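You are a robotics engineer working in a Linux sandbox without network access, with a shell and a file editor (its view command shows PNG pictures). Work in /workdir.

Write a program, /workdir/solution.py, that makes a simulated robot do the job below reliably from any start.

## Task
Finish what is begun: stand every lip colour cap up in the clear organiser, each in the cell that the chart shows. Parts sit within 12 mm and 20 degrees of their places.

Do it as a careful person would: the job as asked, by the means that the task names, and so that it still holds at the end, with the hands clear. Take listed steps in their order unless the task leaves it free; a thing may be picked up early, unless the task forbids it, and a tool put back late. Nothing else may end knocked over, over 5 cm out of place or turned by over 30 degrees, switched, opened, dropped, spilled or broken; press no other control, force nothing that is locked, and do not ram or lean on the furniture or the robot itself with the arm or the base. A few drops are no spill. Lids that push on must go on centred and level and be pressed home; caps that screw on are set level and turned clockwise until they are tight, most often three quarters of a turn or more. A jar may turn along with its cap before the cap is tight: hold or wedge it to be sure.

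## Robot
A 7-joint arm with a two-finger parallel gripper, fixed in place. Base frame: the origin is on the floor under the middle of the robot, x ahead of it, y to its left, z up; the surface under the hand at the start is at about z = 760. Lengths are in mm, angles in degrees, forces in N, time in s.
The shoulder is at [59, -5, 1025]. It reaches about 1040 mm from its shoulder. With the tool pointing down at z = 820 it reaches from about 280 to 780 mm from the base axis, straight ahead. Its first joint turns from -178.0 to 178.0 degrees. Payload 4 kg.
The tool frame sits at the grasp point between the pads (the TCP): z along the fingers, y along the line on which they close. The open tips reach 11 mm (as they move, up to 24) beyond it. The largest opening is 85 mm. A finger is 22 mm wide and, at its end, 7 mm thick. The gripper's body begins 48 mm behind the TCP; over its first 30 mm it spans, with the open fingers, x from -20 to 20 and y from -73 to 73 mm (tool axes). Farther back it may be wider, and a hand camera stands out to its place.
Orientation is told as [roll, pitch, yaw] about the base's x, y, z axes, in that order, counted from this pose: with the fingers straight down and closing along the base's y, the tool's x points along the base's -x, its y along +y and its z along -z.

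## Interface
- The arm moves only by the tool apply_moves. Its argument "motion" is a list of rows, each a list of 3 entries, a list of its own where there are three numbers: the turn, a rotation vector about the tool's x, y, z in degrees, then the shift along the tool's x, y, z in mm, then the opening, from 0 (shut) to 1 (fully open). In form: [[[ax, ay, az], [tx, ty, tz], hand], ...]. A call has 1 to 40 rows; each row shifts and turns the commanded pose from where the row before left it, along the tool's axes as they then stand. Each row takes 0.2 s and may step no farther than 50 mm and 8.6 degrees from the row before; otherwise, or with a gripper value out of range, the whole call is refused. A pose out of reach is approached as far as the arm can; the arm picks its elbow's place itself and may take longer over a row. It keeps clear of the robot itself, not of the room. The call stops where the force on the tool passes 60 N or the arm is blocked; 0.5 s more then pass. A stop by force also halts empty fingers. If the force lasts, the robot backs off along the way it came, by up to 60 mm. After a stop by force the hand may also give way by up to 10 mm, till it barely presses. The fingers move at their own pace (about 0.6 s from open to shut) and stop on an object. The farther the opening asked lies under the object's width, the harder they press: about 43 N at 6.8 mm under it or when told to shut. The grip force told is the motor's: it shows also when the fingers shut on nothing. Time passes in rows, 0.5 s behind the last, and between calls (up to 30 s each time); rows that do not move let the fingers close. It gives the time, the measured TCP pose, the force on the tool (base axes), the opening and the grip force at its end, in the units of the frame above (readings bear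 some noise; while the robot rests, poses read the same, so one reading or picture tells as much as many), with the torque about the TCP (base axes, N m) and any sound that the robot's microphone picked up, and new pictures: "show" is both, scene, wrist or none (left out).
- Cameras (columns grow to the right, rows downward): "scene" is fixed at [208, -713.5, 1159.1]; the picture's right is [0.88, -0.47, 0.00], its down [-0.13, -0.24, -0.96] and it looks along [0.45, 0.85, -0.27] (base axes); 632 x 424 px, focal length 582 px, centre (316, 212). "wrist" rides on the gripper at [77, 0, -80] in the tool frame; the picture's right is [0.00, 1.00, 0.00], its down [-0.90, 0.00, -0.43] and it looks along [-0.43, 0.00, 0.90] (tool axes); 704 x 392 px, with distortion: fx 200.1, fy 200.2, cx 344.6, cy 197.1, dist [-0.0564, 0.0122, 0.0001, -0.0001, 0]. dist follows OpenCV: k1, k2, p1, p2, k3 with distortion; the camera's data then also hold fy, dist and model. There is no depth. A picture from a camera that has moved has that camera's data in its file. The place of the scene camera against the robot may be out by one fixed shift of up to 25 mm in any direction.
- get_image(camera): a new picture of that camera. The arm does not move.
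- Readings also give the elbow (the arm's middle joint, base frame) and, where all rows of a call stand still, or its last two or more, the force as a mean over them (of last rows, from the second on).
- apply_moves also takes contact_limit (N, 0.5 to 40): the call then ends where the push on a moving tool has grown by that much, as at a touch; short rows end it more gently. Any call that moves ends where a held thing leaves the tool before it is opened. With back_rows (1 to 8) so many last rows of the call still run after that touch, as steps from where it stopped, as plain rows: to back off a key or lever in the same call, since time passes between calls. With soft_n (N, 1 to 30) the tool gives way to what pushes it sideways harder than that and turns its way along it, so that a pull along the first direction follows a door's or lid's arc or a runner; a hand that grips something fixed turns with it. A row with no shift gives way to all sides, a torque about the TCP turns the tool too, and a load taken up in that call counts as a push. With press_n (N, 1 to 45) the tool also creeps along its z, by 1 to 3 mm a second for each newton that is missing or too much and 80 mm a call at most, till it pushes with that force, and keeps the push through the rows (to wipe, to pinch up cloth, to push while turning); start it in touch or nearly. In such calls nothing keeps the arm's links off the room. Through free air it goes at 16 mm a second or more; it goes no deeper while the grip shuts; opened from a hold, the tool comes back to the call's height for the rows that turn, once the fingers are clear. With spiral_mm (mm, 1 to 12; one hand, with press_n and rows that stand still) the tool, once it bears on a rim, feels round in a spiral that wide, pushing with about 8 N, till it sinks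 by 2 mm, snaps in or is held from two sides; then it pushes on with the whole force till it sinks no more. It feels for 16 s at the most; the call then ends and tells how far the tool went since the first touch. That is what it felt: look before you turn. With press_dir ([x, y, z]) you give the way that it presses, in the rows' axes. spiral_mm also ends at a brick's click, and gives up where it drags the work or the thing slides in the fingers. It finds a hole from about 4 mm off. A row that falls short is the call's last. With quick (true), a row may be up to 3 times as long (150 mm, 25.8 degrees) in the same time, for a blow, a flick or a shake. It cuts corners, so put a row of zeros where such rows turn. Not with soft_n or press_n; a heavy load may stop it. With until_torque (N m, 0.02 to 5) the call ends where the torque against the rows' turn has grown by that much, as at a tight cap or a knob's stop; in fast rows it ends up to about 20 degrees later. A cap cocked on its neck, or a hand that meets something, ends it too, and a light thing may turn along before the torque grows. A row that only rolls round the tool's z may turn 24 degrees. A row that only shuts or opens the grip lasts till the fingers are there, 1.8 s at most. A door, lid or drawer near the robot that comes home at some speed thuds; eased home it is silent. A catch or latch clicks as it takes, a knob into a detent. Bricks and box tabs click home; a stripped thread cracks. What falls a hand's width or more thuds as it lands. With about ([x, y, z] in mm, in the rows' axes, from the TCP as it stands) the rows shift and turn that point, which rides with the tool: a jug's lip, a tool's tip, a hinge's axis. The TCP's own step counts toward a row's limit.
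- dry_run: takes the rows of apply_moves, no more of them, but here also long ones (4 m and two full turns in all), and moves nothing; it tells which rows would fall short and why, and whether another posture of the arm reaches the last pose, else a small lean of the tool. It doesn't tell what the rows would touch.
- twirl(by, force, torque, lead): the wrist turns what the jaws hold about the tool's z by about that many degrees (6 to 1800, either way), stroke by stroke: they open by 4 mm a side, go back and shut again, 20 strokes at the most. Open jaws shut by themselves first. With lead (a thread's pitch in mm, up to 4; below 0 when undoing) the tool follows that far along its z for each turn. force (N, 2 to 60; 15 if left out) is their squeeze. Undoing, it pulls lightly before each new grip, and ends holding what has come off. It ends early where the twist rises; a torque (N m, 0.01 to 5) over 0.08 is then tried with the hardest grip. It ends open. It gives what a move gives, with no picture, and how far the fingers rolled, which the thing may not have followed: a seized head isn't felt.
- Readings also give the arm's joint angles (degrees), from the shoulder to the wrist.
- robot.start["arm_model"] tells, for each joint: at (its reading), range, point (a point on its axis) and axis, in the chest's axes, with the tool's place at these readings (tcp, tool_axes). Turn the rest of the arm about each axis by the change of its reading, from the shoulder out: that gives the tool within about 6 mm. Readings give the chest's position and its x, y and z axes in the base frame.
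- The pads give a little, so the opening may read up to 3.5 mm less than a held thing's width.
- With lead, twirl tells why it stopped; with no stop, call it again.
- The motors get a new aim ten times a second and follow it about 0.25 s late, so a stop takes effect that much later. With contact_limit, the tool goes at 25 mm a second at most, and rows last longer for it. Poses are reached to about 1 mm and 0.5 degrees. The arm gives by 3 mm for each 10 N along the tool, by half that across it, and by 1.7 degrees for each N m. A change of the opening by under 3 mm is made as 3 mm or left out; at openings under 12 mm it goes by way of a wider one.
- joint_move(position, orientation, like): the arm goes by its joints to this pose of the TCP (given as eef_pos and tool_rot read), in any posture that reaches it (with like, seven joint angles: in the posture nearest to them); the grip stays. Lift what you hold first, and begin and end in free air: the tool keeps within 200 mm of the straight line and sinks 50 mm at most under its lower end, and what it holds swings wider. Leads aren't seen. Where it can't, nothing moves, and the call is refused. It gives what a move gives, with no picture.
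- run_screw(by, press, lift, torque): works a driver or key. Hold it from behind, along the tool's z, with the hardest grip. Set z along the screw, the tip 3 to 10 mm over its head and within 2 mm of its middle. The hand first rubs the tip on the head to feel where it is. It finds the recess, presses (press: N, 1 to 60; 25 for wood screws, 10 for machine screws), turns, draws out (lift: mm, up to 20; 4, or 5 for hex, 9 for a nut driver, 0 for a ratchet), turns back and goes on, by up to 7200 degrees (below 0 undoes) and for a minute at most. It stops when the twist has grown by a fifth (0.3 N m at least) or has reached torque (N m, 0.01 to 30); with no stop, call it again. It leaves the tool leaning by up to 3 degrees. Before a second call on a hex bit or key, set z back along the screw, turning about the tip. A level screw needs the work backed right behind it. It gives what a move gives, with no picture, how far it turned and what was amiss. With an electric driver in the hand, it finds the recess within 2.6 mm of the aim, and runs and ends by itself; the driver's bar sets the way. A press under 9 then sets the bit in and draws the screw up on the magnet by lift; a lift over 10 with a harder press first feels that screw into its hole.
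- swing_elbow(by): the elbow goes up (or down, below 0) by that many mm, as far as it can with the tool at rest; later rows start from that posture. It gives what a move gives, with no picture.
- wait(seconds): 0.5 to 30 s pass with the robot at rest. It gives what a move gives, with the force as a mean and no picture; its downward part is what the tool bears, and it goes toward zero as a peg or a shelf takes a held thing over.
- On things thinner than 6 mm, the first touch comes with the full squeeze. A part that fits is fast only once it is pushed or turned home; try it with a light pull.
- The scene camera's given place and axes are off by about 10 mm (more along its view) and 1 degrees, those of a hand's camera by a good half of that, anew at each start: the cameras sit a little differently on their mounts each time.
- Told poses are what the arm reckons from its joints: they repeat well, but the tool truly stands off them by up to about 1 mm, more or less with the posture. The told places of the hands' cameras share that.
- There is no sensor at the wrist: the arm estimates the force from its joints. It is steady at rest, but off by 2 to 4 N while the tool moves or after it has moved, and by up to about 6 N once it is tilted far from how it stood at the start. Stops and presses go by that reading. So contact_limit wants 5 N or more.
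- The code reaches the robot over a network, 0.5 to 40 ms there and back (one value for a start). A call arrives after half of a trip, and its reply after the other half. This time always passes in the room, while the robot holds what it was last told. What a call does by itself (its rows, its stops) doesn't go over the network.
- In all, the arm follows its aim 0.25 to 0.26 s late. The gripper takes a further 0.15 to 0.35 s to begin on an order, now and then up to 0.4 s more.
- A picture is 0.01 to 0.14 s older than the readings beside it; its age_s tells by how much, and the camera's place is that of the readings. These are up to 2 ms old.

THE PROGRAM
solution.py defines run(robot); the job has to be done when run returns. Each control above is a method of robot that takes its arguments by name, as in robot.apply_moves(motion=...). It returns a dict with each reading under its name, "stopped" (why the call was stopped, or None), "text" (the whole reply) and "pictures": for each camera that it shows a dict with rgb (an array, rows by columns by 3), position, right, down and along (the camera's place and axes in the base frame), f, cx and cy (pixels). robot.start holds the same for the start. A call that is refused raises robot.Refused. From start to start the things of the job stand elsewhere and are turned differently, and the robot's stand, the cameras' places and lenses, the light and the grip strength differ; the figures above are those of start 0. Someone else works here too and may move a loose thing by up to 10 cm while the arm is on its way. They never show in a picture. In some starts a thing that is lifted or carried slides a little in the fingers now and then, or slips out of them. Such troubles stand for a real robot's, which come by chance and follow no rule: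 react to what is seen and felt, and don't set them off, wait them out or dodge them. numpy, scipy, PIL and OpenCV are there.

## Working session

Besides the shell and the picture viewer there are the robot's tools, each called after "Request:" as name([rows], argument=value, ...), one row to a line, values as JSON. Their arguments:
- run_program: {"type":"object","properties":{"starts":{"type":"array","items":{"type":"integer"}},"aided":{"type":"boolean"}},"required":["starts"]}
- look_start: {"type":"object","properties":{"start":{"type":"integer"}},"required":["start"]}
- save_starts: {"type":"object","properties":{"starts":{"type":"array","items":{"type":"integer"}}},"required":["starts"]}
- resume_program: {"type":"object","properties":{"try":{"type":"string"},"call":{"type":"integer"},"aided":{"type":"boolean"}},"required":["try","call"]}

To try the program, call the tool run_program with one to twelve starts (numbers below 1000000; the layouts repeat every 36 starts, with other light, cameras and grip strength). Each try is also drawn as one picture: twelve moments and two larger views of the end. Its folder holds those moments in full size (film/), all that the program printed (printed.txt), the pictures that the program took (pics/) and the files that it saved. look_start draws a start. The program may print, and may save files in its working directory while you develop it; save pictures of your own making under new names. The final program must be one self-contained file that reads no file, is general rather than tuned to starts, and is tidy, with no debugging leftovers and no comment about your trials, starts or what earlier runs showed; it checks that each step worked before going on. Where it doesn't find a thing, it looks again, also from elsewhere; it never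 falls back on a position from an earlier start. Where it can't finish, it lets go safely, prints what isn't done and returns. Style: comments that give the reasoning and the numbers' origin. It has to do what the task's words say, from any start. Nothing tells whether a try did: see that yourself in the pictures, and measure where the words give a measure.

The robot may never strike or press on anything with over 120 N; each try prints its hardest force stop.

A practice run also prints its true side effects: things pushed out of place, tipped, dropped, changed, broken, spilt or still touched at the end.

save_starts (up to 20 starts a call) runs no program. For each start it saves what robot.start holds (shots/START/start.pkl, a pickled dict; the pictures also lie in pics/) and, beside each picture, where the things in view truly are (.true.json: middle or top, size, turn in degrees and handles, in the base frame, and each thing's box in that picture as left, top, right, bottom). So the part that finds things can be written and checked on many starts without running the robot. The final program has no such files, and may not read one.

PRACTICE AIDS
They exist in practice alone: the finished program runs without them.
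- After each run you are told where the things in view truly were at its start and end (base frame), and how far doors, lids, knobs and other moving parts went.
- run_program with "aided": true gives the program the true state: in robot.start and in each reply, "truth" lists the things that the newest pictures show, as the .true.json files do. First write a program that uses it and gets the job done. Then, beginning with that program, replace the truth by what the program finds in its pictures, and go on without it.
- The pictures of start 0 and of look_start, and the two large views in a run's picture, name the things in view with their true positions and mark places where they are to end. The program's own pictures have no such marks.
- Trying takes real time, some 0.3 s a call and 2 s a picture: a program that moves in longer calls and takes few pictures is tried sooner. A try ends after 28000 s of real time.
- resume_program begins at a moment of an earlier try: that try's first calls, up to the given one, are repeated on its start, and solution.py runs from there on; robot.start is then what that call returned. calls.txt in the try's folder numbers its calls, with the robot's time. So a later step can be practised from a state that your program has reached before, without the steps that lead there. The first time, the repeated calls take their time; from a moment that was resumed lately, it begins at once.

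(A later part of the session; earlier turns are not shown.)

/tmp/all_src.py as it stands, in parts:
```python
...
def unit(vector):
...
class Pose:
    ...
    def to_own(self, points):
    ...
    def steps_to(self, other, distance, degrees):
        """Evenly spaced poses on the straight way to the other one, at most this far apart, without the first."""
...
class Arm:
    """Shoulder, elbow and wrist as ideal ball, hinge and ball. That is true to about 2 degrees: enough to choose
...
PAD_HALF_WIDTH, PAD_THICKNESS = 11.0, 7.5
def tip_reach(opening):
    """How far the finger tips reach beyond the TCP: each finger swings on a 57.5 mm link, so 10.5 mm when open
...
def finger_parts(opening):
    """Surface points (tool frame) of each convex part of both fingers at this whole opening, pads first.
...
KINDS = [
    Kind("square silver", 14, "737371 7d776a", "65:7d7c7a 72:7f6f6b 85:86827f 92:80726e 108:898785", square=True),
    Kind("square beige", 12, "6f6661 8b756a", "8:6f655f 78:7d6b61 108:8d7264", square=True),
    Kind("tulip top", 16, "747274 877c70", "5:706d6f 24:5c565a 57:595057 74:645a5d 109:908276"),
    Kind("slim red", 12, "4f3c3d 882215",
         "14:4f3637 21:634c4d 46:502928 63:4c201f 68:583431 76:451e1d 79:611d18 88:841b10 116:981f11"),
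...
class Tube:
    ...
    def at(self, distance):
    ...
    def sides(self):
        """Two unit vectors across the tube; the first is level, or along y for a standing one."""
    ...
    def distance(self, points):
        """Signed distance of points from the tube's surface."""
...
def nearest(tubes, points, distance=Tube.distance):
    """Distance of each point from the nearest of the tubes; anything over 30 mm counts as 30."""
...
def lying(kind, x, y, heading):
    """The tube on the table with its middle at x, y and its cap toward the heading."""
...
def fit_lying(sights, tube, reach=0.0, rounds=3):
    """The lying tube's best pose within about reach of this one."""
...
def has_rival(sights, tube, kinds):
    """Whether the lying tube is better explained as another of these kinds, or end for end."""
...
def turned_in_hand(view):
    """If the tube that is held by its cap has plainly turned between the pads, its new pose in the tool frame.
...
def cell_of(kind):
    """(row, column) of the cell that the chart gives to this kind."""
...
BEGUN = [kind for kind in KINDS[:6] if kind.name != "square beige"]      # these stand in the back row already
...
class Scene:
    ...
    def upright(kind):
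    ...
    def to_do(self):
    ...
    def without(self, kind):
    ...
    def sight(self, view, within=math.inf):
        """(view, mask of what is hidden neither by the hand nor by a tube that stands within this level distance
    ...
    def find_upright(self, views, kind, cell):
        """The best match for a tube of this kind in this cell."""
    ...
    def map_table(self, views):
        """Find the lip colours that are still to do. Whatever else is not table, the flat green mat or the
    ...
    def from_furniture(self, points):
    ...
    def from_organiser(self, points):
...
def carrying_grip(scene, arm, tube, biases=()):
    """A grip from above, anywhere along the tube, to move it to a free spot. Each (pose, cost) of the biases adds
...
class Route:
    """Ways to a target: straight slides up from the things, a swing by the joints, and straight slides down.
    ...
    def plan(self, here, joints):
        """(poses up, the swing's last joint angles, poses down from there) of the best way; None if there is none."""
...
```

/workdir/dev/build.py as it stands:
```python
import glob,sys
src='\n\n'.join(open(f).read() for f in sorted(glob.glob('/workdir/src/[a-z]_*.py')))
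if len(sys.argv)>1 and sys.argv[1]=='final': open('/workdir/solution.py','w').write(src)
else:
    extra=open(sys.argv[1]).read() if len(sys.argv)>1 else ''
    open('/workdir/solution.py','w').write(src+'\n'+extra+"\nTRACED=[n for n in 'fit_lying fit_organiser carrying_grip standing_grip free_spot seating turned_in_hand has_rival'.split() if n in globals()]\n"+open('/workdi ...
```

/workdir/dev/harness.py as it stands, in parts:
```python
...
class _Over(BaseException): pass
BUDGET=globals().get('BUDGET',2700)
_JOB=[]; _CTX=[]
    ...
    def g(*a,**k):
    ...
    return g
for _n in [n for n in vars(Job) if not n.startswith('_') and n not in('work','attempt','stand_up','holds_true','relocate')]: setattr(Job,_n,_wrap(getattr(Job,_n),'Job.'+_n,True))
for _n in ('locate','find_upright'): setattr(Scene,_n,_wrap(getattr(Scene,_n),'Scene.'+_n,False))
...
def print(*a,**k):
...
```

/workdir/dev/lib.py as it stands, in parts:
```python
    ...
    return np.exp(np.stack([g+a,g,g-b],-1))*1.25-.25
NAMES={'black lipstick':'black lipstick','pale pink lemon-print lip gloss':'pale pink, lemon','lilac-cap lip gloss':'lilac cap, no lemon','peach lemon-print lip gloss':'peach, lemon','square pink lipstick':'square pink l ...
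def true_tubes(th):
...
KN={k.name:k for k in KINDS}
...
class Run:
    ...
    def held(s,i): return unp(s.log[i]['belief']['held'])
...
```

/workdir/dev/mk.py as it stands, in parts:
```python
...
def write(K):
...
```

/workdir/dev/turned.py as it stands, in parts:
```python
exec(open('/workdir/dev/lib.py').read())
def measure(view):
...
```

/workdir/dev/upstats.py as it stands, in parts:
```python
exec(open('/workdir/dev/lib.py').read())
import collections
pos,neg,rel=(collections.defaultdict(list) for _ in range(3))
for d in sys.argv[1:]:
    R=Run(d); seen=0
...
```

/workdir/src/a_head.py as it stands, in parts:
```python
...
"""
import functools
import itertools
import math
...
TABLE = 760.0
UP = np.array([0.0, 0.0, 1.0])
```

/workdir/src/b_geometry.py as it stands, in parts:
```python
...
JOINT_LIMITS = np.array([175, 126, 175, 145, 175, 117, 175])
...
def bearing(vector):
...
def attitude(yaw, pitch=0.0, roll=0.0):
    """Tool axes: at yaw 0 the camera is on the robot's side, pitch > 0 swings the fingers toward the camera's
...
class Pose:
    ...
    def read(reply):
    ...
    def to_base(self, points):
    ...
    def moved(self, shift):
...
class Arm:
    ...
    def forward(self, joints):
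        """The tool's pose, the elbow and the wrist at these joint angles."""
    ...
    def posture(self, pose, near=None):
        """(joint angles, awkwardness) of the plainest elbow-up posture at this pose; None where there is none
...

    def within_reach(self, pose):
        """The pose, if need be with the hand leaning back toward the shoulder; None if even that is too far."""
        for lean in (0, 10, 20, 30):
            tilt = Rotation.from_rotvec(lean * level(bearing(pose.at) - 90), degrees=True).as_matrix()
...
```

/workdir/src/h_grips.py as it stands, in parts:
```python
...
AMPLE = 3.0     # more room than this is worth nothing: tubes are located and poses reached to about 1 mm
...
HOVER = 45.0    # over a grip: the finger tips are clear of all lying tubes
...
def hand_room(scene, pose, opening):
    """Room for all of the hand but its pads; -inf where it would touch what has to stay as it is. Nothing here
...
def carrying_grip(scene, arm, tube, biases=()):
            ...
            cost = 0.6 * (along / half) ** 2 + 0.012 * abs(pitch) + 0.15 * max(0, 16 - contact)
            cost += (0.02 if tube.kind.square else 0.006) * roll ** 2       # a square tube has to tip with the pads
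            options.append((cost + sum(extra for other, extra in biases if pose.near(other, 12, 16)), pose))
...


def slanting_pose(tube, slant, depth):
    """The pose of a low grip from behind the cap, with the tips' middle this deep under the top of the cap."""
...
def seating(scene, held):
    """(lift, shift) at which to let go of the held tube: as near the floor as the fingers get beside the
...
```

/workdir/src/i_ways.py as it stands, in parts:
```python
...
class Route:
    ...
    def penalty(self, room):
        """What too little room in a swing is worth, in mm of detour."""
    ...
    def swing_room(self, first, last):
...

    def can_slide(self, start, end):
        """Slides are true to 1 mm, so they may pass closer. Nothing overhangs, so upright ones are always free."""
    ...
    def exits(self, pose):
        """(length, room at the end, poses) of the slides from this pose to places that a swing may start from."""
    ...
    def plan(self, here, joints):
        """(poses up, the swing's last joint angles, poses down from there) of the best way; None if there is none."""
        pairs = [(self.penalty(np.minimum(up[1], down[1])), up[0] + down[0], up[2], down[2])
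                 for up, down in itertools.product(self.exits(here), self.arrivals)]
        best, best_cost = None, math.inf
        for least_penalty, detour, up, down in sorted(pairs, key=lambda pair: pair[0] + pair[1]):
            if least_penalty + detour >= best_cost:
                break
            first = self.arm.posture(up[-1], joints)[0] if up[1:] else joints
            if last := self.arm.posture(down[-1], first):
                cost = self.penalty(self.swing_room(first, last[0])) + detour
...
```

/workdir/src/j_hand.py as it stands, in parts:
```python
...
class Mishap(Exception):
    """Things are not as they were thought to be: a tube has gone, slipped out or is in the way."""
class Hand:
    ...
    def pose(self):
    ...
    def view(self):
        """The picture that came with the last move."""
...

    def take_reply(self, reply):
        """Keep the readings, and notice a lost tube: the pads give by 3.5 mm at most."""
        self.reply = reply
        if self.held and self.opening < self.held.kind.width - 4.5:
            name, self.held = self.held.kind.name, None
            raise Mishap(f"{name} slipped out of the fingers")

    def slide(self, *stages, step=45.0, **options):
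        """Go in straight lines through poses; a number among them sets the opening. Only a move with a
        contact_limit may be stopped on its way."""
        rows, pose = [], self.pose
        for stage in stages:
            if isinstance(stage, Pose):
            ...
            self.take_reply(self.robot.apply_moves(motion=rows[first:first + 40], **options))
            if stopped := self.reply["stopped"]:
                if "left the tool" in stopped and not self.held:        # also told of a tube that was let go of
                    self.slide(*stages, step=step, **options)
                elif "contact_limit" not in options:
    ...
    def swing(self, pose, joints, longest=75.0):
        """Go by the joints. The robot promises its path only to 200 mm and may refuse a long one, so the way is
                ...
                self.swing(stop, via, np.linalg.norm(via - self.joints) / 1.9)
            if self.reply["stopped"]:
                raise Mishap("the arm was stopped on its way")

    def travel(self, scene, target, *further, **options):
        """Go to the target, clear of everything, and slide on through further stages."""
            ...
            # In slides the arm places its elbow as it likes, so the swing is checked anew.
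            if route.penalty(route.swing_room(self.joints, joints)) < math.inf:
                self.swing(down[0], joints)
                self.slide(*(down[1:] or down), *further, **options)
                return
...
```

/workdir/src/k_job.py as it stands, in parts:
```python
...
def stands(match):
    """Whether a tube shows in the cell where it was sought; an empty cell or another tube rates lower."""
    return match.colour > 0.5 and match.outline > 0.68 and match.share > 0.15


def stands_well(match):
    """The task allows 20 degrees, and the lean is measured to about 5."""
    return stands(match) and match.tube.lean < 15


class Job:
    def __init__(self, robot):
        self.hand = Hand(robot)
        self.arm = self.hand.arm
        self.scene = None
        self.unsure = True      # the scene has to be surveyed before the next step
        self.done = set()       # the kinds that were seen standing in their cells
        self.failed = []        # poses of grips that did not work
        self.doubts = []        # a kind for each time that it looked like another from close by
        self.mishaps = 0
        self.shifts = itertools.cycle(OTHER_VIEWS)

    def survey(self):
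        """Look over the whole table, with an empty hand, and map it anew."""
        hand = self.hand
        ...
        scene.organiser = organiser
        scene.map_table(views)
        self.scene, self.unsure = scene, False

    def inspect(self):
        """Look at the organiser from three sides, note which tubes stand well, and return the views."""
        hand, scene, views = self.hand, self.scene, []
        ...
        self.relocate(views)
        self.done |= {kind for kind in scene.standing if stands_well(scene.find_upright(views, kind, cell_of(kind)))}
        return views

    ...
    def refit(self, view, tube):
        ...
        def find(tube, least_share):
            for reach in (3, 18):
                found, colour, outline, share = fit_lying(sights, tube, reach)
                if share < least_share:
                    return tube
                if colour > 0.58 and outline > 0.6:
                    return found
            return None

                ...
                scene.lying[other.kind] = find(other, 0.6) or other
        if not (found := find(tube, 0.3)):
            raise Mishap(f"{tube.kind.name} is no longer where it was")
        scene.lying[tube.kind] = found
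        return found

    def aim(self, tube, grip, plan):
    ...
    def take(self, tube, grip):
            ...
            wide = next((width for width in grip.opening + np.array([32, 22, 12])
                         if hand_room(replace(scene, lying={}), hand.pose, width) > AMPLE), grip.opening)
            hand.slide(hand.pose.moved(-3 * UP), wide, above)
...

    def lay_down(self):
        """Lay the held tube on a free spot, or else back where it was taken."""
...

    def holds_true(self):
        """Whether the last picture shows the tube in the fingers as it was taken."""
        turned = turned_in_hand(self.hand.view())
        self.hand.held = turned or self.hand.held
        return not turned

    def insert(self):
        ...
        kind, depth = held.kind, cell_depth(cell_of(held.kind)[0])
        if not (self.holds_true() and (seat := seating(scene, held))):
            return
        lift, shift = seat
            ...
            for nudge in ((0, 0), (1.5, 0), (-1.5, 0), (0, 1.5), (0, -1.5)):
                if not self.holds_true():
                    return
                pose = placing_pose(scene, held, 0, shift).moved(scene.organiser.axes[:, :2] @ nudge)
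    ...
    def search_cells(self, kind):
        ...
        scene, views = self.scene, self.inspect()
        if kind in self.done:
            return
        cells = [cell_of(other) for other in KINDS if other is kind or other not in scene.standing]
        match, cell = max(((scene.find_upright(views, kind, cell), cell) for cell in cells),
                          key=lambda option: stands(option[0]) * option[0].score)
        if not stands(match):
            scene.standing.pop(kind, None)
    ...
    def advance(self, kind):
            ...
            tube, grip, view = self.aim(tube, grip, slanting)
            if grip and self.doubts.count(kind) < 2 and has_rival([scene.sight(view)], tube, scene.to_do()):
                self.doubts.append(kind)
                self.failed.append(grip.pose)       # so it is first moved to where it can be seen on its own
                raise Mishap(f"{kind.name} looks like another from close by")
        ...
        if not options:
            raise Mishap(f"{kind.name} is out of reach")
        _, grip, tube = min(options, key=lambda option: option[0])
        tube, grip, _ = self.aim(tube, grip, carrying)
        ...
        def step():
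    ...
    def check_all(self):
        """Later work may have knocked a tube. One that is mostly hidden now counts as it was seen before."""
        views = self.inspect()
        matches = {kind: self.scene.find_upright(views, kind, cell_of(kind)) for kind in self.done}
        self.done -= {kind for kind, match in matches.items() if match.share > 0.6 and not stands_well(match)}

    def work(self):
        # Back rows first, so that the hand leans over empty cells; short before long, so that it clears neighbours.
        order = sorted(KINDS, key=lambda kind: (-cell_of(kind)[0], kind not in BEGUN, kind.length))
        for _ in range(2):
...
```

```bash
cd /workdir; cp -r src /tmp/src_016; python - <<'E'
import re
def sub(f,a,b):
    s=open(f).read(); assert s.count(a)==1,(f,a,s.count(a)); open(f,'w').write(s.replace(a,b))
sub('dev/harness.py',"'BUDGET',2700","'BUDGET',5000")
sub('dev/harness.py',"free_spot seating","free_spot shoving_poses seating")
sub('dev/harness.py',"'holds_true','relocate')","'holds_true','relocate','heeds')")
sub('src/a_head.py',"import functools\n","import collections\nimport functools\n")
sub('src/b_geometry.py','''    def within_reach(self, pose):''','''    def follow(self, joints, pose):
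        """The posture at this pose that is nearest to these joint angles: about where a slide takes the arm."""

        def misfit(angles):
            there = self.forward(angles)[0]
            return np.r_[there.at - pose.at, 200 * (there.axes - pose.axes).ravel(), 0.2 * (angles - joints)]

        return least_squares(misfit, joints, bounds=(-JOINT_LIMITS - 5, JOINT_LIMITS + 5), ftol=0.01).x

    def within_reach(self, pose):''')
sub('src/i_ways.py','''        pairs = [(self.penalty(np.minimum(up[1], down[1])), up[0] + down[0], up[2], down[2])
                 for up, down in itertools.product(self.exits(here), self.arrivals)]
        best, best_cost = None, math.inf
''','''        pairs = [(self.penalty(np.minimum(up[1], down[1])), up[0] + down[0], up[2], down[2])
                 for up, down in itertools.product(self.exits(here), self.arrivals)]
        best, best_cost, postures = None, math.inf, {id(here): joints}
''')
sub('src/i_ways.py','''            first = self.arm.posture(up[-1], joints)[0] if up[1:] else joints
''','''            if id(up[-1]) not in postures:
                postures[id(up[-1])] = self.arm.follow(joints, up[-1])
            first = postures[id(up[-1])]
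''')
sub('src/i_ways.py','''    def can_slide(self''','''    def swing_stops(self, first, last):
        """The postures between these two that make the swing safe: none, or one with the shoulder and the elbow
        raised. None if there is no such swing."""
        raised = [(first + last) / 2 - [0, shoulder, 0, elbow, 0, 0, 0]
                  for shoulder, elbow in sorted(itertools.product((0, 15, 30), (0, 20, 40, 60)), key=sum)[1:]]
        for stops in [[]] + [[via] for via in raised if via[3] > 22]:       # the elbow must not go straight
            path = [first, *stops, last]
            if all(self.penalty(self.swing_room(a, b)) < math.inf for a, b in zip(path, path[1:])):
                return stops
        return None

    def can_slide(self''')
sub('src/j_hand.py','''            if route.penalty(route.swing_room(self.joints, joints)) < math.inf:
                self.swing(down[0], joints)
''','''            if (stops := route.swing_stops(self.joints, joints)) is not None:
                for via in stops:
                    self.swing(self.arm.forward(via)[0], via)
                self.swing(down[0], joints)
''')
sub('src/j_hand.py','''    def take_reply(self, reply):
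        """Keep the readings, and notice a lost tube: the pads give by 3.5 mm at most."""
        self.reply = reply
        if self.held and self.opening < self.held.kind.width - 4.5:
            name, self.held = self.held.kind.name, None
            raise Mishap(f"{name} slipped out of the fingers")
''','''    def take_reply(self, reply):
        """Keep the readings, and notice a lost tube: the pads give by 3.5 mm at most."""
        self.reply = reply
        if self.held and self.opening < self.held.kind.width - 4.5:
            name, self.held = self.held.kind.name, None
            raise Mishap(f"{name} slipped out of the fingers")

    @property
    def stopped_in_vain(self):
        """The robot also stops, one call late, for a tube that is already known to be out of the fingers."""
        return "left the tool" in (self.reply["stopped"] or "") and not self.held
''')
sub('src/j_hand.py','''            if stopped := self.reply["stopped"]:
                if "left the tool" in stopped and not self.held:        # also told of a tube that was let go of
''','''            if self.reply["stopped"]:
                if self.stopped_in_vain:
''')
sub('src/j_hand.py','''            if self.reply["stopped"]:
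                raise Mishap("the arm was stopped on its way")

''','''            if self.stopped_in_vain:
                self.swing(stop, via)
            if self.reply["stopped"]:
                raise Mishap("the arm was stopped on its way")

''')
sub('src/h_grips.py',"(0.02 if tube.kind.square else 0.006) * roll ** 2       # a square tube has to tip with the pads","(0.02 if tube.kind.square else 0.009) * roll ** 2       # a rolled hand grips high, or tips a square")
sub('src/h_grips.py','''def slanting_pose(''','''def shoving_poses(scene, arm, tube):
    """The first and the last pose of shut fingers that push the tube 55 mm along its axis, toward the roomier side.
    That brings one end out from beside whatever leaves no room for a grip. None if they get at neither end."""
    scene, side, options = scene.without(tube.kind), tube.sides()[0], []
    fixed, pads = replace(scene, lying={}), np.concatenate(finger_parts(0)[:2])
    for way, flip, pitch, aside in itertools.product((tube.axis, -tube.axis), (90, -90), (0, -12, -25, -36),
                                                     np.arange(-9, 10, 1.5)):
        tips = tube.middle - (tube.kind.length / 2 + 22) * way + aside * side
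        axes = attitude(bearing(way) + flip, pitch)
        tips[2] = TABLE + 2 + PAD_HALF_WIDTH * abs(axes[2, 0])
        first = Pose(tips - tip_reach(0) * axes[:, 2], axes)
        path = [first.moved(distance * way) for distance in range(0, 71, 10)]
        bite = -tube.distance(path[3].to_base(pads)).min()
        if bite > 3 and nearest(scene.lying.values(), first.to_base(pads)).min() > 2:
            room = min(hand_room(fixed, pose, 0) for pose in path)
            if room > -math.inf and all(arm.posture(pose) for pose in (first, first.moved(HOVER * UP), path[-1])):
                ahead = tube.middle + np.outer(tube.kind.length / 2 + np.array([30, 55]), way)
                freedom = min(scene.from_organiser(ahead).mean(), scene.from_furniture(ahead).min(), 40)
                options.append((freedom / 5 + bite + min(room, AMPLE), first, path[-1]))
    return max(options, key=lambda option: option[0])[1:] if options else None


def slanting_pose(''')
K='src/k_job.py'
sub(K,'''    return match.colour > 0.5 and match.outline > 0.68 and match.share > 0.15
''','''    return match.score > 0.78 and match.outline > 0.75 and match.share > 0.15
''')
sub(K,'''    return stands(match) and match.tube.lean < 15

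''','''    return stands(match) and match.tube.lean < 15


def is_amiss(match):
    """Whether a tube is plainly gone from its cell, or askew in it. A weak match alone tells little: the tube may be
    half hidden, or a mirror like the square silver one."""
    return match.share > 1 and (match.score < 0.6 or stands(match) and match.tube.lean > 18)

''')
sub(K,'''        self.done = set()       # the kinds that were seen standing in their cells
''','''        self.done = set()       # the kinds that were seen standing in their cells
''')
sub(K,'''        self.doubts = []        # a kind for each time that it looked like another from close by
''','''        self.doubts = collections.Counter()
''')
sub(K,'''    def survey(self):
''','''    def heeds(self, doubt, kind, most):
        """Whether to act on a doubt that a picture raises. Light or a tube's print can mislead a check in the same
        way again and again, so it is heeded only so often; touch and the opening still guard the next step."""
        self.doubts[doubt, kind] += 1
        return self.doubts[doubt, kind] <= most

    def survey(self):
''')
sub(K,'''        scene.map_table(views)
        self.scene, self.unsure = scene, False
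''','''        scene.map_table(views)
        if not self.scene:      # the score has borne out the begun row
            self.done.update(BEGUN)
        self.scene, self.unsure = scene, False
''')
sub(K,'''        """Look at the organiser from three sides, note which tubes stand well, and return the views."""''','''        """Look at the organiser from three sides, and return the views."""''')
sub(K,'''        self.done |= {kind for kind in scene.standing if stands_well(scene.find_upright(views, kind, cell_of(kind)))}
''','')
sub(K,'''                found, colour, outline, share = fit_lying(sights, tube, reach)
                if share < least_share:
                    return tube
                if colour > 0.58 and outline > 0.6:
                    return found
''','''                match = fit_lying(sights, tube, reach)
                if match.share < least_share:
                    return tube
                # A tube rates 0.85 or more, even one that has rolled onto its print.
                if match.score > 0.83 and match.colour > 0.48 and match.outline > 0.6:
                    return match.tube
''')
sub(K,'''        if not (found := find(tube, 0.3)):
            raise Mishap(f"{tube.kind.name} is no longer where it was")
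        scene.lying[tube.kind] = found
        return found
''','''        found = find(tube, 0.3)
        if not found and self.heeds("gone", tube.kind, 2):
            raise Mishap(f"{tube.kind.name} is no longer where it was")
        scene.lying[tube.kind] = found or tube
        return found or tube
''')
sub(K,'''                         if hand_room(replace(scene, lying={}), hand.pose, width) > AMPLE), grip.opening)''','''                         if hand_room(replace(scene, lying={}), hand.pose, width) > -math.inf), grip.opening)''')
sub(K,'''    def lay_down(self):''','''    def shove(self, tube):
        """Push the lying tube out lengthwise; where it ends up has to be seen."""
        hand = self.hand
        if not (poses := shoving_poses(self.scene, self.arm, tube)):
            raise Mishap(f"{tube.kind.name} is out of reach")
        first, last = poses
        hand.travel(self.scene, first.moved(HOVER * UP), 0, first.moved(26 * UP))
        self.unsure = True
        hand.slide(first, last, step=4.5, contact_limit=8)
        hand.slide(hand.pose.moved(HOVER * UP), 20)

    def lay_down(self):''')
sub(K,'''    def holds_true(self):
        """Whether the last picture shows the tube in the fingers as it was taken."""
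        turned = turned_in_hand(self.hand.view())
        self.hand.held = turned or self.hand.held
        return not turned
''','''    def has_turned(self, where, most):
        """Whether the last picture shows that the tube has turned in the fingers since it was taken."""
        turned = turned_in_hand(self.hand.view())
        if turned and self.heeds(f"turned {where}", turned.kind, most):
            self.hand.held = turned
            return True
        return False
''')
sub('dev/harness.py',"'holds_true'","'has_turned'")
sub(K,'''        if not (self.holds_true() and (seat := seating(scene, held))):
''','''        if self.has_turned("over the table", 1) or not (seat := seating(scene, held)):
''')
sub(K,'''                if not self.holds_true():
''','''                if self.has_turned("over its cell", 3):
''')
sub(K,'''        if kind in self.done:
            return
        cells = [cell_of(other) for other in KINDS if other is kind or other not in scene.standing]
        match, cell = max(((scene.find_upright(views, kind, cell), cell) for cell in cells),
                          key=lambda option: stands(option[0]) * option[0].score)
''','''        cell = cell_of(kind)
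        match = scene.find_upright(views, kind, cell)
        if not stands(match):
            free = [cell_of(other) for other in scene.to_do()]
            match, cell = max(((scene.find_upright(views, kind, cell), cell) for cell in free + [cell]),
                              key=lambda option: stands(option[0]) * option[0].score)
''')
sub(K,'''            if grip and self.doubts.count(kind) < 2 and has_rival([scene.sight(view)], tube, scene.to_do()):
                self.doubts.append(kind)
''','''            if grip and has_rival([scene.sight(view)], tube, scene.to_do()) and self.heeds("mistaken", kind, 2):
''')
sub(K,'''            raise Mishap(f"{kind.name} is out of reach")
        _, grip''','''            self.shove(tube)
            return
        _, grip''')
sub(K,'''        """Later work may have knocked a tube. One that is mostly hidden now counts as it was seen before."""
        views = self.inspect()
        matches = {kind: self.scene.find_upright(views, kind, cell_of(kind)) for kind in self.done}
        self.done -= {kind for kind, match in matches.items() if match.share > 0.6 and not stands_well(match)}
''','''        """Later work may have knocked a tube."""
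        views = self.inspect()
        self.done -= {kind for kind in self.done if is_amiss(self.scene.find_upright(views, kind, cell_of(kind)))}
''')
sub(K,"(-cell_of(kind)[0], kind not in BEGUN, kind.length)","(-cell_of(kind)[0], kind.length)")
E
sed -n '/def stand_up/,$p' src/k_job.py; awk 'length>120{print FILENAME": "FNR}' src/*.py
```

```text
    def stand_up(self, kind):
        searches = []

        def step():
            if kind in self.scene.lying:
                self.advance(kind)
            else:
                searches.append(kind)
                self.search_cells(kind)

        for _ in range(14):
            if kind in self.done or len(searches) == len(OTHER_VIEWS) + 1 or self.mishaps >= MOST_MISHAPS:
                break
            self.attempt(step)
        if self.scene and kind not in self.scene.lying and not self.hand.held:
            self.scene.standing.setdefault(kind, Scene.upright(kind))       # it may be there unseen: keep clear

    def check_all(self):
        """Later work may have knocked a tube. One that is mostly hidden now counts as it was seen before."""
        views = self.inspect()
        matches = {kind: self.scene.find_upright(views, kind, cell_of(kind)) for kind in self.done}
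        self.done -= {kind for kind, match in matches.items() if match.share > 0.6 and not stands_well(match)}

    def work(self):
        # Back rows first, so that the hand leans over empty cells; short before long, so that it clears neighbours.
        order = sorted(KINDS, key=lambda kind: (-cell_of(kind)[0], kind not in BEGUN, kind.length))
        for _ in range(2):
            for kind in order:
                self.stand_up(kind)
            self.attempt(self.check_all)
            if len(self.done) == len(KINDS):
                break
        self.unsure = not self.scene
        self.attempt(lambda: self.hand.travel(self.scene, REST))
        left = [kind.name for kind in KINDS if kind not in self.done]
        print("Not seen standing in its cell: " + "; ".join(left) if left else "All lip colours stand in their cells.")


def run(robot):
    Job(robot).work()Traceback (most recent call last):
  File "<stdin>", line 5, in <module>
  File "<stdin>", line 3, in sub
AssertionError: ('dev/harness.py', 'free_spot seating', 0)
```

```bash
cd /workdir; ls -t /tmp/bash_jobs.$UID/ | head -3; d=$(ls -t /tmp/bash_jobs.$UID/ | sed -n 2p); ls -la /tmp/bash_jobs.$UID/$d; cat > dev/sub.py <<'E'
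def sub(f,a,b):
    f=f if '/' in f else __import__('glob').glob(f'/workdir/src/{f}_*.py')[0]
    s=open(f).read()
    if s.count(a)!=1: print('FAILED',f,s.count(a),repr(a[:90])); return
    open(f,'w').write(s.replace(a,b))
E
```

```text
a83af85ddfe6
9086bf797e04
5f8448d3fac4
total 24
drwx------ 2 agent agent 4096 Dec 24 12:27 .
drwx------ 5 agent agent 4096 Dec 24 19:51 ..
-rw-r--r-- 1 agent agent    5 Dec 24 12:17 pid
-rw-r--r-- 1 agent agent    4 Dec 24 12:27 rc
-rw-r--r-- 1 agent agent    0 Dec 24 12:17 stderr
-rw-r--r-- 1 agent agent  321 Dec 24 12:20 stdout
-rw-r--r-- 1 agent agent  311 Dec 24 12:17 waiter
```

```bash
cd /workdir; cat > /tmp/ed.py <<'E'
exec(open('/workdir/dev/sub.py').read())
sub('dev/harness.py',"standing_grip free_spot","standing_grip shoving_poses free_spot")
sub('dev/harness.py',"'holds_true','relocate')","'has_turned','relocate','heeds')")
sub('a',"import functools\n","import collections\nimport functools\n")
sub('b','''    def within_reach(self, pose):''','''    def follow(self, joints, pose):
        """The posture at this pose that is nearest to these joint angles: about where a slide takes the arm."""

        def misfit(angles):
            there = self.forward(angles)[0]
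            return np.r_[there.at - pose.at, 200 * (there.axes - pose.axes).ravel(), 0.2 * (angles - joints)]

        return least_squares(misfit, joints, bounds=(-JOINT_LIMITS - 5, JOINT_LIMITS + 5), ftol=0.01).x

    def within_reach(self, pose):''')
sub('i','''        best, best_cost = None, math.inf
''','''        best, best_cost, postures = None, math.inf, {id(here): joints}
''')
sub('i','''            first = self.arm.posture(up[-1], joints)[0] if up[1:] else joints
''','''            if id(up[-1]) not in postures:
                postures[id(up[-1])] = self.arm.follow(joints, up[-1])
            first = postures[id(up[-1])]
''')
sub('i','''    def can_slide(self''','''    def swing_stops(self, first, last):
        """The postures between these two that make the swing safe: none, or one with the shoulder and the elbow
        raised. None if there is no such swing."""
        raised = [(first + last) / 2 - [0, shoulder, 0, elbow, 0, 0, 0]
                  for shoulder, elbow in sorted(itertools.product((0, 15, 30), (0, 20, 40, 60)), key=sum)[1:]]
        for stops in [[]] + [[via] for via in raised if via[3] > 22]:       # the elbow must not go straight
            path = [first, *stops, last]
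            if all(self.penalty(self.swing_room(a, b)) < math.inf for a, b in zip(path, path[1:])):
                return stops
        return None

    def can_slide(self''')
sub('j','''            if route.penalty(route.swing_room(self.joints, joints)) < math.inf:
                self.swing(down[0], joints)
''','''            if (stops := route.swing_stops(self.joints, joints)) is not None:
                for via in stops:
                    self.swing(self.arm.forward(via)[0], via)
                self.swing(down[0], joints)
''')
sub('j','''            raise Mishap(f"{name} slipped out of the fingers")
''','''            raise Mishap(f"{name} slipped out of the fingers")

    @property
    def stopped_in_vain(self):
        """The robot also stops, one call late, for a tube that is already known to be out of the fingers."""
        return "left the tool" in (self.reply["stopped"] or "") and not self.held
''')
sub('j','''            if stopped := self.reply["stopped"]:
                if "left the tool" in stopped and not self.held:        # also told of a tube that was let go of
''','''            if self.reply["stopped"]:
                if self.stopped_in_vain:
''')
sub('j','''            if self.reply["stopped"]:
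                raise Mishap("the arm was stopped on its way")

''','''            if self.stopped_in_vain:
                self.swing(stop, via)
            if self.reply["stopped"]:
                raise Mishap("the arm was stopped on its way")

''')
sub('h',"(0.02 if tube.kind.square else 0.006) * roll ** 2       # a square tube has to tip with the pads","(0.02 if tube.kind.square else 0.009) * roll ** 2       # it grips high, or tips a square tube")
sub('h','''def slanting_pose(''','''def shoving_poses(scene, arm, tube):
    """The first and the last pose of shut fingers that push the tube about 55 mm along its axis, toward the roomier
    side. That brings one end out from beside whatever leaves no room for a grip. None if they get at neither end."""
    scene, side, options = scene.without(tube.kind), tube.sides()[0], []
    fixed, pads = replace(scene, lying={}), np.concatenate(finger_parts(0)[:2])
    for way, flip, pitch, aside in itertools.product((tube.axis, -tube.axis), (90, -90), (0, -12, -25, -36),
                                                     np.arange(-9, 10, 1.5)):
        tips = tube.middle - (tube.kind.length / 2 + 22) * way + aside * side
        axes = attitude(bearing(way) + flip, pitch)
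        tips[2] = TABLE + 2 + PAD_HALF_WIDTH * abs(axes[2, 0])
        first = Pose(tips - tip_reach(0) * axes[:, 2], axes)
        path = [first.moved(distance * way) for distance in range(0, 71, 10)]
        bite = -tube.distance(path[3].to_base(pads)).min()
        if bite > 3 and nearest(scene.lying.values(), first.to_base(pads)).min() > 2:
            room = min(hand_room(fixed, pose, 0) for pose in path)
            if room > -math.inf and all(arm.posture(pose) for pose in (first, first.moved(HOVER * UP), path[-1])):
                ahead = tube.middle + np.outer(tube.kind.length / 2 + np.array([30, 55]), way)
                freedom = min(scene.from_organiser(ahead).mean(), scene.from_furniture(ahead).min(), 40)
                options.append((freedom / 5 + bite + min(room, AMPLE), first, path[-1]))
    return max(options, key=lambda option: option[0])[1:] if options else None


def slanting_pose(''')
K='k'
sub(K,'''    return match.colour > 0.5 and match.outline > 0.68 and match.share > 0.15
''','''    return match.score > 0.78 and match.outline > 0.75 and match.share > 0.15
''')
sub(K,'''    return stands(match) and match.tube.lean < 15

''','''    return stands(match) and match.tube.lean < 15


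def is_amiss(match):
    """Whether a tube is plainly gone from its cell, or askew in it. A weak match alone tells little: the tube may be
    half hidden, or a mirror like the square silver one."""
    return match.share > 1 and (match.score < 0.6 or stands(match) and match.tube.lean > 18)

''')
sub(K,'''        self.doubts = []        # a kind for each time that it looked like another from close by
''','''        self.doubts = collections.Counter()
''')
sub(K,'''    def survey(self):
''','''    def heeds(self, doubt, kind, most):
        """Whether to act on a doubt that a picture raises. Light or a tube's print can mislead a check in the same
        way again and again, so it is heeded only so often; touch and the opening still guard the next step."""
        self.doubts[doubt, kind] += 1
        return self.doubts[doubt, kind] <= most

    def survey(self):
''')
sub(K,'''        scene.map_table(views)
        self.scene, self.unsure = scene, False
''','''        scene.map_table(views)
        if not self.scene:      # the score has borne out the begun row
            self.done.update(BEGUN)
        self.scene, self.unsure = scene, False
''')
sub(K,'''        """Look at the organiser from three sides, note which tubes stand well, and return the views."""''','''        """Look at the organiser from three sides, and return the views."""''')
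sub(K,'''        self.done |= {kind for kind in scene.standing if stands_well(scene.find_upright(views, kind, cell_of(kind)))}
''','')
sub(K,'''                found, colour, outline, share = fit_lying(sights, tube, reach)
                if share < least_share:
                    return tube
                if colour > 0.58 and outline > 0.6:
                    return found
''','''                match = fit_lying(sights, tube, reach)
                if match.share < least_share:
                    return tube
                # A tube rates 0.85 or more, even one that has rolled onto its print.
                if match.score > 0.83 and match.colour > 0.48 and match.outline > 0.6:
                    return match.tube
''')
sub(K,'''        if not (found := find(tube, 0.3)):
            raise Mishap(f"{tube.kind.name} is no longer where it was")
        scene.lying[tube.kind] = found
        return found
''','''        found = find(tube, 0.3)
        if not found and self.heeds("gone", tube.kind, 2):
            raise Mishap(f"{tube.kind.name} is no longer where it was")
        scene.lying[tube.kind] = found or tube
        return found or tube
''')
sub(K,'''hand.pose, width) > AMPLE), grip.opening)''','''hand.pose, width) > -math.inf), grip.opening)''')
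sub(K,'''    def lay_down(self):''','''    def shove(self, tube):
        """Push the lying tube out lengthwise; where it ends up has to be seen."""
        hand = self.hand
        if not (poses := shoving_poses(self.scene, self.arm, tube)):
            raise Mishap(f"{tube.kind.name} is out of reach")
        first, last = poses
        hand.travel(self.scene, first.moved(HOVER * UP), 0, first.moved(26 * UP))
        self.unsure = True
        hand.slide(first, last, step=4.5, contact_limit=8)
        hand.slide(hand.pose.moved(HOVER * UP), 20)

    def lay_down(self):''')
sub(K,'''    def holds_true(self):
        """Whether the last picture shows the tube in the fingers as it was taken."""
        turned = turned_in_hand(self.hand.view())
        self.hand.held = turned or self.hand.held
        return not turned
''','''    def has_turned(self, where, most):
        """Whether the last picture shows that the tube has turned in the fingers since it was taken."""
        turned = turned_in_hand(self.hand.view())
        if turned and self.heeds(f"turned {where}", turned.kind, most):
            self.hand.held = turned
            return True
        return False
''')
sub(K,'''        if not (self.holds_true() and (seat := seating(scene, held))):
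''','''        if self.has_turned("over the table", 1) or not (seat := seating(scene, held)):
''')
sub(K,'''                if not self.holds_true():
''','''                if self.has_turned("over its cell", 3):
''')
sub(K,'''        if kind in self.done:
            return
        cells = [cell_of(other) for other in KINDS if other is kind or other not in scene.standing]
        match, cell = max(((scene.find_upright(views, kind, cell), cell) for cell in cells),
                          key=lambda option: stands(option[0]) * option[0].score)
''','''        match, cell = scene.find_upright(views, kind, cell_of(kind)), cell_of(kind)
        if not stands(match):
            match, cell = max(((scene.find_upright(views, kind, cell), cell)
                               for cell in map(cell_of, scene.without(kind).to_do())),
                              key=lambda option: stands(option[0]) * option[0].score)
''')
sub(K,'''            if grip and self.doubts.count(kind) < 2 and has_rival([scene.sight(view)], tube, scene.to_do()):
                self.doubts.append(kind)
''','''            if grip and has_rival([scene.sight(view)], tube, scene.to_do()) and self.heeds("mistaken", kind, 2):
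''')
sub(K,'''            raise Mishap(f"{kind.name} is out of reach")
        _, grip''','''            self.shove(tube)
            return
        _, grip''')
sub(K,'''        matches = {kind: self.scene.find_upright(views, kind, cell_of(kind)) for kind in self.done}
        self.done -= {kind for kind, match in matches.items() if match.share > 0.6 and not stands_well(match)}
''','''        self.done -= {kind for kind in self.done if is_amiss(self.scene.find_upright(views, kind, cell_of(kind)))}
''')
sub(K,''' One that is mostly hidden now counts as it was seen before."""''','"""')
sub(K,"(-cell_of(kind)[0], kind not in BEGUN, kind.length)","(-cell_of(kind)[0], kind.length)")
sub(K,'''            else:
                searches.append(kind)''','''            elif kind not in self.done:
                searches.append(kind)''')
E
python /tmp/ed.py; grep -n BUDGET dev/harness.py; awk 'length>120{print FILENAME": "FNR}' src/*.py
cat > /tmp/v.py <<'E'
exec(open('/workdir/dev/lib.py').read())
def full_scene(R,i):
    S=R.scene(i); S0=Scene(S.organiser,{k:Scene.upright(k) for k in BEGUN},{},None); S0.map_table([R.view(j) for j in R.pics[:7]]); S.furniture=S0.furniture; return S
E
tail -2 /tmp/v.py >> dev/lib.py
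cat > /tmp/v.py <<'E'
exec(open('/workdir/dev/lib.py').read())
R=Run('016_start19'); S=full_scene(R,170); arm=Arm(R.log[0]); t=S.lying[KN['long, all pink']]
t0=time.time(); P=shoving_poses(S,arm,t); print(time.time()-t0,P and [(S.organiser.to_own(p.at),p.axes[:,2]) for p in P])
# tubes along every wall, organiser full
full=replace(S,standing={k:S.upright(k) for k in KINDS[:18]},lying={})
for k in (KN['black lipstick'],KN['slim white, crusted']):
  for (x,y,h) in ((0,-76-k.radius,0),(0,76+k.radius,0),(-51-k.radius,0,90),(51+k.radius,0,90),(-51-k.radius-5,30,90)):
    t=lying(k,*S.organiser.to_base(np.array([x,y,0]))[:2],h+bearing(S.organiser.axes[:,0])); out=[]
    for n in range(4):
        sc=replace(full,lying={k:t}); g=carrying_grip(sc,arm,t)
        if g: out.append('grip %.1f'%g.cost); break
        P=shoving_poses(sc,arm,t)
        if not P: out.append('none'); break
        t=Tube(k,t.foot+55*unit(P[1].at-P[0].at),t.axis); out.append(S.organiser.to_own(t.middle).round())
    print(k.name,(x,y),out)
E
OMP_NUM_THREADS=1 python /tmp/v.py
```

```text
FAILED dev/harness.py 0 'standing_grip free_spot'
31:        if time.time()-_t0>BUDGET or len(_LOG)>1500: raise _Over()
34:BUDGET=globals().get('BUDGET',5000)
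58:    except _Over: print('DEV BUDGET OVER')
1.583631992340088 [(array([-64.08, -96.35,  28.05]), array([ 0.06,  0.42, -0.91])), (array([   5.47, -104.27,   28.05]), array([ 0.06,  0.42, -0.91]))]
black lipstick (0, -86.0) [array([ 55., -86.,  10.]), 'grip 5.2']
black lipstick (0, 86.0) ['none']
black lipstick (-61.0, 0) [array([-61.,  55.,  10.]), 'grip 2.3']
black lipstick (61.0, 0) ['none']
black lipstick (-66.0, 30) [array([-66.,  85.,  10.]), 'grip 0.0']
slim white, crusted (0, -82.25) ['none']
slim white, crusted (0, 82.25) [array([55., 82.,  6.]), 'none']
slim white, crusted (-57.25, 0) [array([-57., -55.,   6.]), 'grip 0.4']
slim white, crusted (57.25, 0) ['none']
slim white, crusted (-62.25, 30) [array([-62.,  85.,   6.]), 'grip 0.0']
```

```bash
cd /workdir; cat > /tmp/ed.py <<'E'
exec(open('/workdir/dev/sub.py').read())
s=open('src/h_grips.py').read(); a=s.index('    scene, side, options = scene.without(tube.kind), tube.sides()[0], []'); b=s.index('def slanting_pose(')
s=s[:a]+'''    scene, side, options = scene.without(tube.kind), tube.sides()[0], []
    fixed, pads = replace(scene, lying={}), np.concatenate(finger_parts(0)[:2])
    for way, yaw, lean, aside in itertools.product((tube.axis, -tube.axis), range(0, 360, 90),
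                                                   (0, -18, 18, -27, 27, -36, 36), np.arange(-9, 10, 1.5)):
        axes = Rotation.from_rotvec(lean * way, degrees=True).as_matrix() @ attitude(bearing(way) + yaw)
        first = Pose(tube.middle - (tube.kind.length / 2 + 22) * way + aside * side - tip_reach(0) * axes[:, 2], axes)
        first = first.moved((TABLE + 1.5 - first.to_base(pads)[:, 2].min()) * UP)
        bite = -tube.distance(first.moved(35 * way).to_base(pads)).min()
        if bite > 2 and nearest(scene.lying.values(), first.to_base(pads)).min() > 2:
            ahead = tube.middle + np.outer(tube.kind.length / 2 + np.array([30, 55]), way)
            freedom = min(scene.from_organiser(ahead).mean(), scene.from_furniture(ahead).min(), 40)
            options.append((freedom / 5 + bite - abs(lean) / 20, first, first.moved(70 * way)))
    for _, first, last in sorted(options, key=lambda option: -option[0]):
        path = [first, *first.steps_to(last, 10, 1), first.moved(HOVER * UP)]
        if all(hand_room(fixed, pose, 0) > -math.inf and arm.posture(pose) for pose in path):
            return first, last
    return None


'''+s[b:]
open('src/h_grips.py','w').write(s)
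sub('dev/harness.py',"'fit_lying fit_organiser","'shoving_poses fit_lying fit_organiser") if 0 else None
sub('dev/build.py',"standing_grip free_spot","standing_grip shoving_poses free_spot")
E
python /tmp/ed.py; OMP_NUM_THREADS=1 python /tmp/v.py
```

```text
0.4464297294616699 [(array([-63.83, -94.1 ,  25.95]), array([ 0.06,  0.45, -0.89])), (array([   5.72, -102.03,   25.95]), array([ 0.06,  0.45, -0.89]))]
black lipstick (0, -86.0) [array([ 55., -86.,  10.]), 'grip 5.2']
black lipstick (0, 86.0) [array([55., 86., 10.]), 'none']
black lipstick (-61.0, 0) [array([-61.,  55.,  10.]), 'grip 2.3']
black lipstick (61.0, 0) ['none']
black lipstick (-66.0, 30) [array([-66.,  85.,  10.]), 'grip 0.0']
slim white, crusted (0, -82.25) [array([ 55., -82.,   6.]), 'none']
slim white, crusted (0, 82.25) [array([55., 82.,  6.]), 'none']
slim white, crusted (-57.25, 0) [array([-57.,  55.,   6.]), 'grip 0.4']
slim white, crusted (57.25, 0) ['none']
slim white, crusted (-62.25, 30) [array([-62.,  85.,   6.]), 'grip 0.0']
```

```bash
cd /workdir; cat > /tmp/ed.py <<'E'
exec(open('/workdir/dev/sub.py').read())
sub('h',"""            freedom = min(scene.from_organiser(ahead).mean(), scene.from_furniture(ahead).min(), 40)
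""","""            # There is more room toward the robot: the organiser is low there, and the chart far.
            freedom = min(scene.from_organiser(ahead).mean(), scene.from_furniture(ahead).min(), 40) - 15 * way[0]
""")
E
python /tmp/ed.py; OMP_NUM_THREADS=1 python /tmp/v.py
cat > dev/ways.py <<'E'
# replay Route.plan at the logged states
exec(open('/workdir/dev/lib.py').read())
for d,i in (('016_start4',585),('016_start4',588),('016_start0',590),('016_start0',591),('016_start0',593),('016_start104',634),('016_start104',635)):
    R=Run(d); S=full_scene(R,i+1); arm=Arm(R.log[0]); r=R.log[i]
    tgt=next(e[3] for e in R.ev if e[0]>=i and e[1]=='Route.plan')[2][-1] if not (d=='016_start0' and i==593) else next(e[3] for e in R.ev if e[0]>=592 and e[1]=='Route.plan')[2][-1]
    ro=Route(S,arm,r['grip_width'],R.held(i+1),tgt); q=np.array(r['joint angles']); t0=time.time(); up,j,down=ro.plan(Pose.read(r),q)
    print(d,i,'%.1fs'%(time.time()-t0),[p.at.round() for p in up],j.round(),'direct from here:',ro.swing_stops(q,j))
E
OMP_NUM_THREADS=1 python dev/ways.py
```

```text
0.8319339752197266 [(array([-63.83, -94.1 ,  25.95]), array([ 0.06,  0.45, -0.89])), (array([   5.72, -102.03,   25.95]), array([ 0.06,  0.45, -0.89]))]
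black lipstick (0, -86.0) [array([ 55., -86.,  10.]), 'grip 5.2']
black lipstick (0, 86.0) [array([55., 86., 10.]), 'none']
black lipstick (-61.0, 0) [array([-61., -55.,  10.]), 'grip 2.1']
black lipstick (61.0, 0) ['none']
black lipstick (-66.0, 30) [array([-66.,  85.,  10.]), 'grip 0.0']
slim white, crusted (0, -82.25) [array([ 55., -82.,   6.]), 'none']
slim white, crusted (0, 82.25) [array([55., 82.,  6.]), 'none']
slim white, crusted (-57.25, 0) [array([-57., -55.,   6.]), 'grip 0.4']
slim white, crusted (57.25, 0) ['none']
slim white, crusted (-62.25, 30) [array([-62.,  85.,   6.]), 'grip 0.0']
016_start4 585 2.7s [array([ 655., -239.,  851.])] [ -32.   -6.    0.  110.  -17.   53. -143.] direct from here: [array([-31.18,   8.63,   8.4 , 114.21, -71.81,  59.76,   9.84])]
016_start4 588 0.9s [] [ -37.   35.    7.  118. -114.   50.  149.] direct from here: []
016_start0 590 0.3s [array([447.,  34., 894.])] [ -6.  50.   0.  65.   6.  54. -29.] direct from here: []
016_start0 591 0.2s [] [ -6.  50.   0.  65.   6.  54. -29.] direct from here: []
016_start0 593 0.2s [] [ -6.  50.   0.  65.   6.  54. -29.] direct from here: []
016_start104 634 2.9s [array([568., -97., 882.])] [ -2.  18.  12. 142.   7. -42.  -7.] direct from here: [array([ -3.26,  14.78,  23.03,  63.55, -11.7 ,  28.43, -89.14])]
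016_start104 635 2.2s [array([540., -92., 952.])] [ -5.  28.   8. 137.   6. -47.  -6.] direct from here: [array([ -4.84,  15.34,  21.29,  80.46, -11.6 ,  30.87, -88.71])]
```

```bash
cd /workdir; cat > /tmp/extra.py <<'E'
BUDGET=420
E
python dev/build.py /tmp/extra.py; sed -n 148,153p runs/016_start19/calls.txt | cut -c1-150
```

```text
148 370.4 s apply_moves
149 372.6 s joint_move
150 373.5 s apply_moves
151 375.5 s apply_moves
152 377.2 s apply_moves
153 379.3 s apply_moves
```

Request:
resume_program(try="016_start19", call=150, aided=true)

```text
start 19: the program ran to its end; ended at 374 s after 0 calls; force stops 0; side effects: none; picture: runs/017_start19/film.png
truly, at the start (base frame, mm): clear lipstick organiser middle [697.0, -36.0, 791.0], turned -91.0 degrees; black lipstick middle [542.0, 67.0, 770.0], turned 175.0 degrees; pale pink lemon-print lip gloss middle [611.0, -41.0, 769.0], turned 76.0 degrees; lilac-cap lip gloss middle [613.0, -166.0, 769.0], turned 32.0 degrees; peach lemon-print lip gloss middle [698.0, -191.0, 769.0], turned -97.0 degrees; square pink lipstick middle [671.0, -207.0, 771.0], turned -98.0 degrees; gold-cap lip gloss middle [715.0, -261.0, 768.0], turned -85.0 degrees; crusted cream lip oil middle [683.0, 181.0, 768.0], turned 81.0 degrees; silver-cap lip gloss middle [638.0, -118.0, 768.0], turned 24.0 degrees; purple lip cream middle [531.0, -109.0, 768.0], turned -7.0 degrees; coral and pink lip tint middle [620.0, 15.0, 768.0], turned -161.0 degrees; flower-cap lip gloss middle [606.0, 1.0, 767.0], turned 15.0 degrees; red-striped lip tint middle [631.0, -146.0, 769.0], turned 24.0 degrees; crusted white lip tint middle [687.0, 162.0, 766.0], turned 82.0 degrees; clear pink lip gloss middle [712.0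, -139.0, 768.0], turned -93.0 degrees; short pink black-cap lip gloss middle [672.0, 124.0, 768.0], turned 83.0 degrees
truly, at the end (base frame, mm): clear lipstick organiser middle [697.0, -36.0, 791.0], turned -91.0 degrees; black lipstick middle [542.0, 67.0, 770.0], turned 175.0 degrees; pale pink lemon-print lip gloss middle [611.0, -41.0, 769.0], turned 77.0 degrees; lilac-cap lip gloss middle [589.0, -179.0, 769.0], turned -151.0 degrees; peach lemon-print lip gloss middle [698.0, -191.0, 769.0], turned -97.0 degrees; square pink lipstick middle [671.0, -207.0, 771.0], turned -98.0 degrees; gold-cap lip gloss middle [715.0, -261.0, 768.0], turned -85.0 degrees; crusted cream lip oil middle [683.0, 181.0, 768.0], turned 81.0 degrees; silver-cap lip gloss middle [638.0, -117.0, 768.0], turned 26.0 degrees; purple lip cream middle [531.0, -109.0, 768.0], turned -7.0 degrees; coral and pink lip tint middle [620.0, 15.0, 768.0], turned -161.0 degrees; flower-cap lip gloss middle [606.0, 2.0, 767.0], turned 16.0 degrees; red-striped lip tint middle [615.0, -153.0, 769.0], turned 25.0 degrees; crusted white lip tint middle [713.0, 25.0, 813.0], turned -65.0 degrees; clear pink lip gloss middle [698.0, -124.0, 768.0], turned 84.0 degrees; short pink black-cap lip gloss middle [711.0, -25.0, 806.0], turned -77.0 degrees
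DEV BUDGET OVER
```

Request:
resume_program(try="016_start19", call=150, aided=true)

```text
start 19: the program ran to its end; ended at 651 s after 82 calls; force stops 0; side effects: none; picture: runs/018_start19/film.png
truly, at the start (base frame, mm): clear lipstick organiser middle [697.0, -36.0, 791.0], turned -91.0 degrees; black lipstick middle [542.0, 67.0, 770.0], turned 175.0 degrees; pale pink lemon-print lip gloss middle [611.0, -41.0, 769.0], turned 76.0 degrees; lilac-cap lip gloss middle [613.0, -166.0, 769.0], turned 32.0 degrees; peach lemon-print lip gloss middle [698.0, -191.0, 769.0], turned -97.0 degrees; square pink lipstick middle [671.0, -207.0, 771.0], turned -98.0 degrees; gold-cap lip gloss middle [715.0, -261.0, 768.0], turned -85.0 degrees; crusted cream lip oil middle [683.0, 181.0, 768.0], turned 81.0 degrees; silver-cap lip gloss middle [638.0, -118.0, 768.0], turned 24.0 degrees; purple lip cream middle [531.0, -109.0, 768.0], turned -7.0 degrees; coral and pink lip tint middle [620.0, 15.0, 768.0], turned -161.0 degrees; flower-cap lip gloss middle [606.0, 1.0, 767.0], turned 15.0 degrees; red-striped lip tint middle [631.0, -146.0, 769.0], turned 24.0 degrees; crusted white lip tint middle [687.0, 162.0, 766.0], turned 82.0 degrees; clear pink lip gloss middle [712.0, -139.0, 768.0], turned -93.0 degrees; short pink black-cap lip gloss middle [672.0, 124.0, 768.0], turned 83.0 degrees
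truly, at the end (base frame, mm): clear lipstick organiser middle [697.0, -36.0, 791.0], turned -91.0 degrees; black lipstick middle [542.0, 67.0, 770.0], turned 175.0 degrees; pale pink lemon-print lip gloss middle [611.0, -41.0, 769.0], turned 77.0 degrees; lilac-cap lip gloss middle [589.0, -179.0, 769.0], turned -151.0 degrees; peach lemon-print lip gloss middle [698.0, -191.0, 769.0], turned -97.0 degrees; square pink lipstick middle [671.0, -207.0, 771.0], turned -98.0 degrees; gold-cap lip gloss middle [715.0, -261.0, 768.0], turned -85.0 degrees; crusted cream lip oil middle [683.0, 181.0, 768.0], turned 81.0 degrees; silver-cap lip gloss middle [638.0, -117.0, 768.0], turned 26.0 degrees; purple lip cream middle [531.0, -109.0, 768.0], turned -7.0 degrees; coral and pink lip tint middle [620.0, 15.0, 768.0], turned -161.0 degrees; flower-cap lip gloss middle [606.0, 2.0, 767.0], turned 16.0 degrees; red-striped lip tint middle [615.0, -153.0, 769.0], turned 25.0 degrees; crusted white lip tint middle [713.0, 25.0, 813.0], turned -65.0 degrees; clear pink lip gloss middle [698.0, -124.0, 768.0], turned 84.0 degrees; short pink black-cap lip gloss middle [711.0, -25.0, 806.0], turned -77.0 degrees
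Looking again: square beige is out of reach.
Looking again: square beige is out of reach.
Looking again: square beige is out of reach.
Looking again: square beige is out of reach.
Looking again: square beige is out of reach.
Looking again: square beige is out of reach.
Looking again: square beige is out of reach.
DEV BUDGET OVER
```

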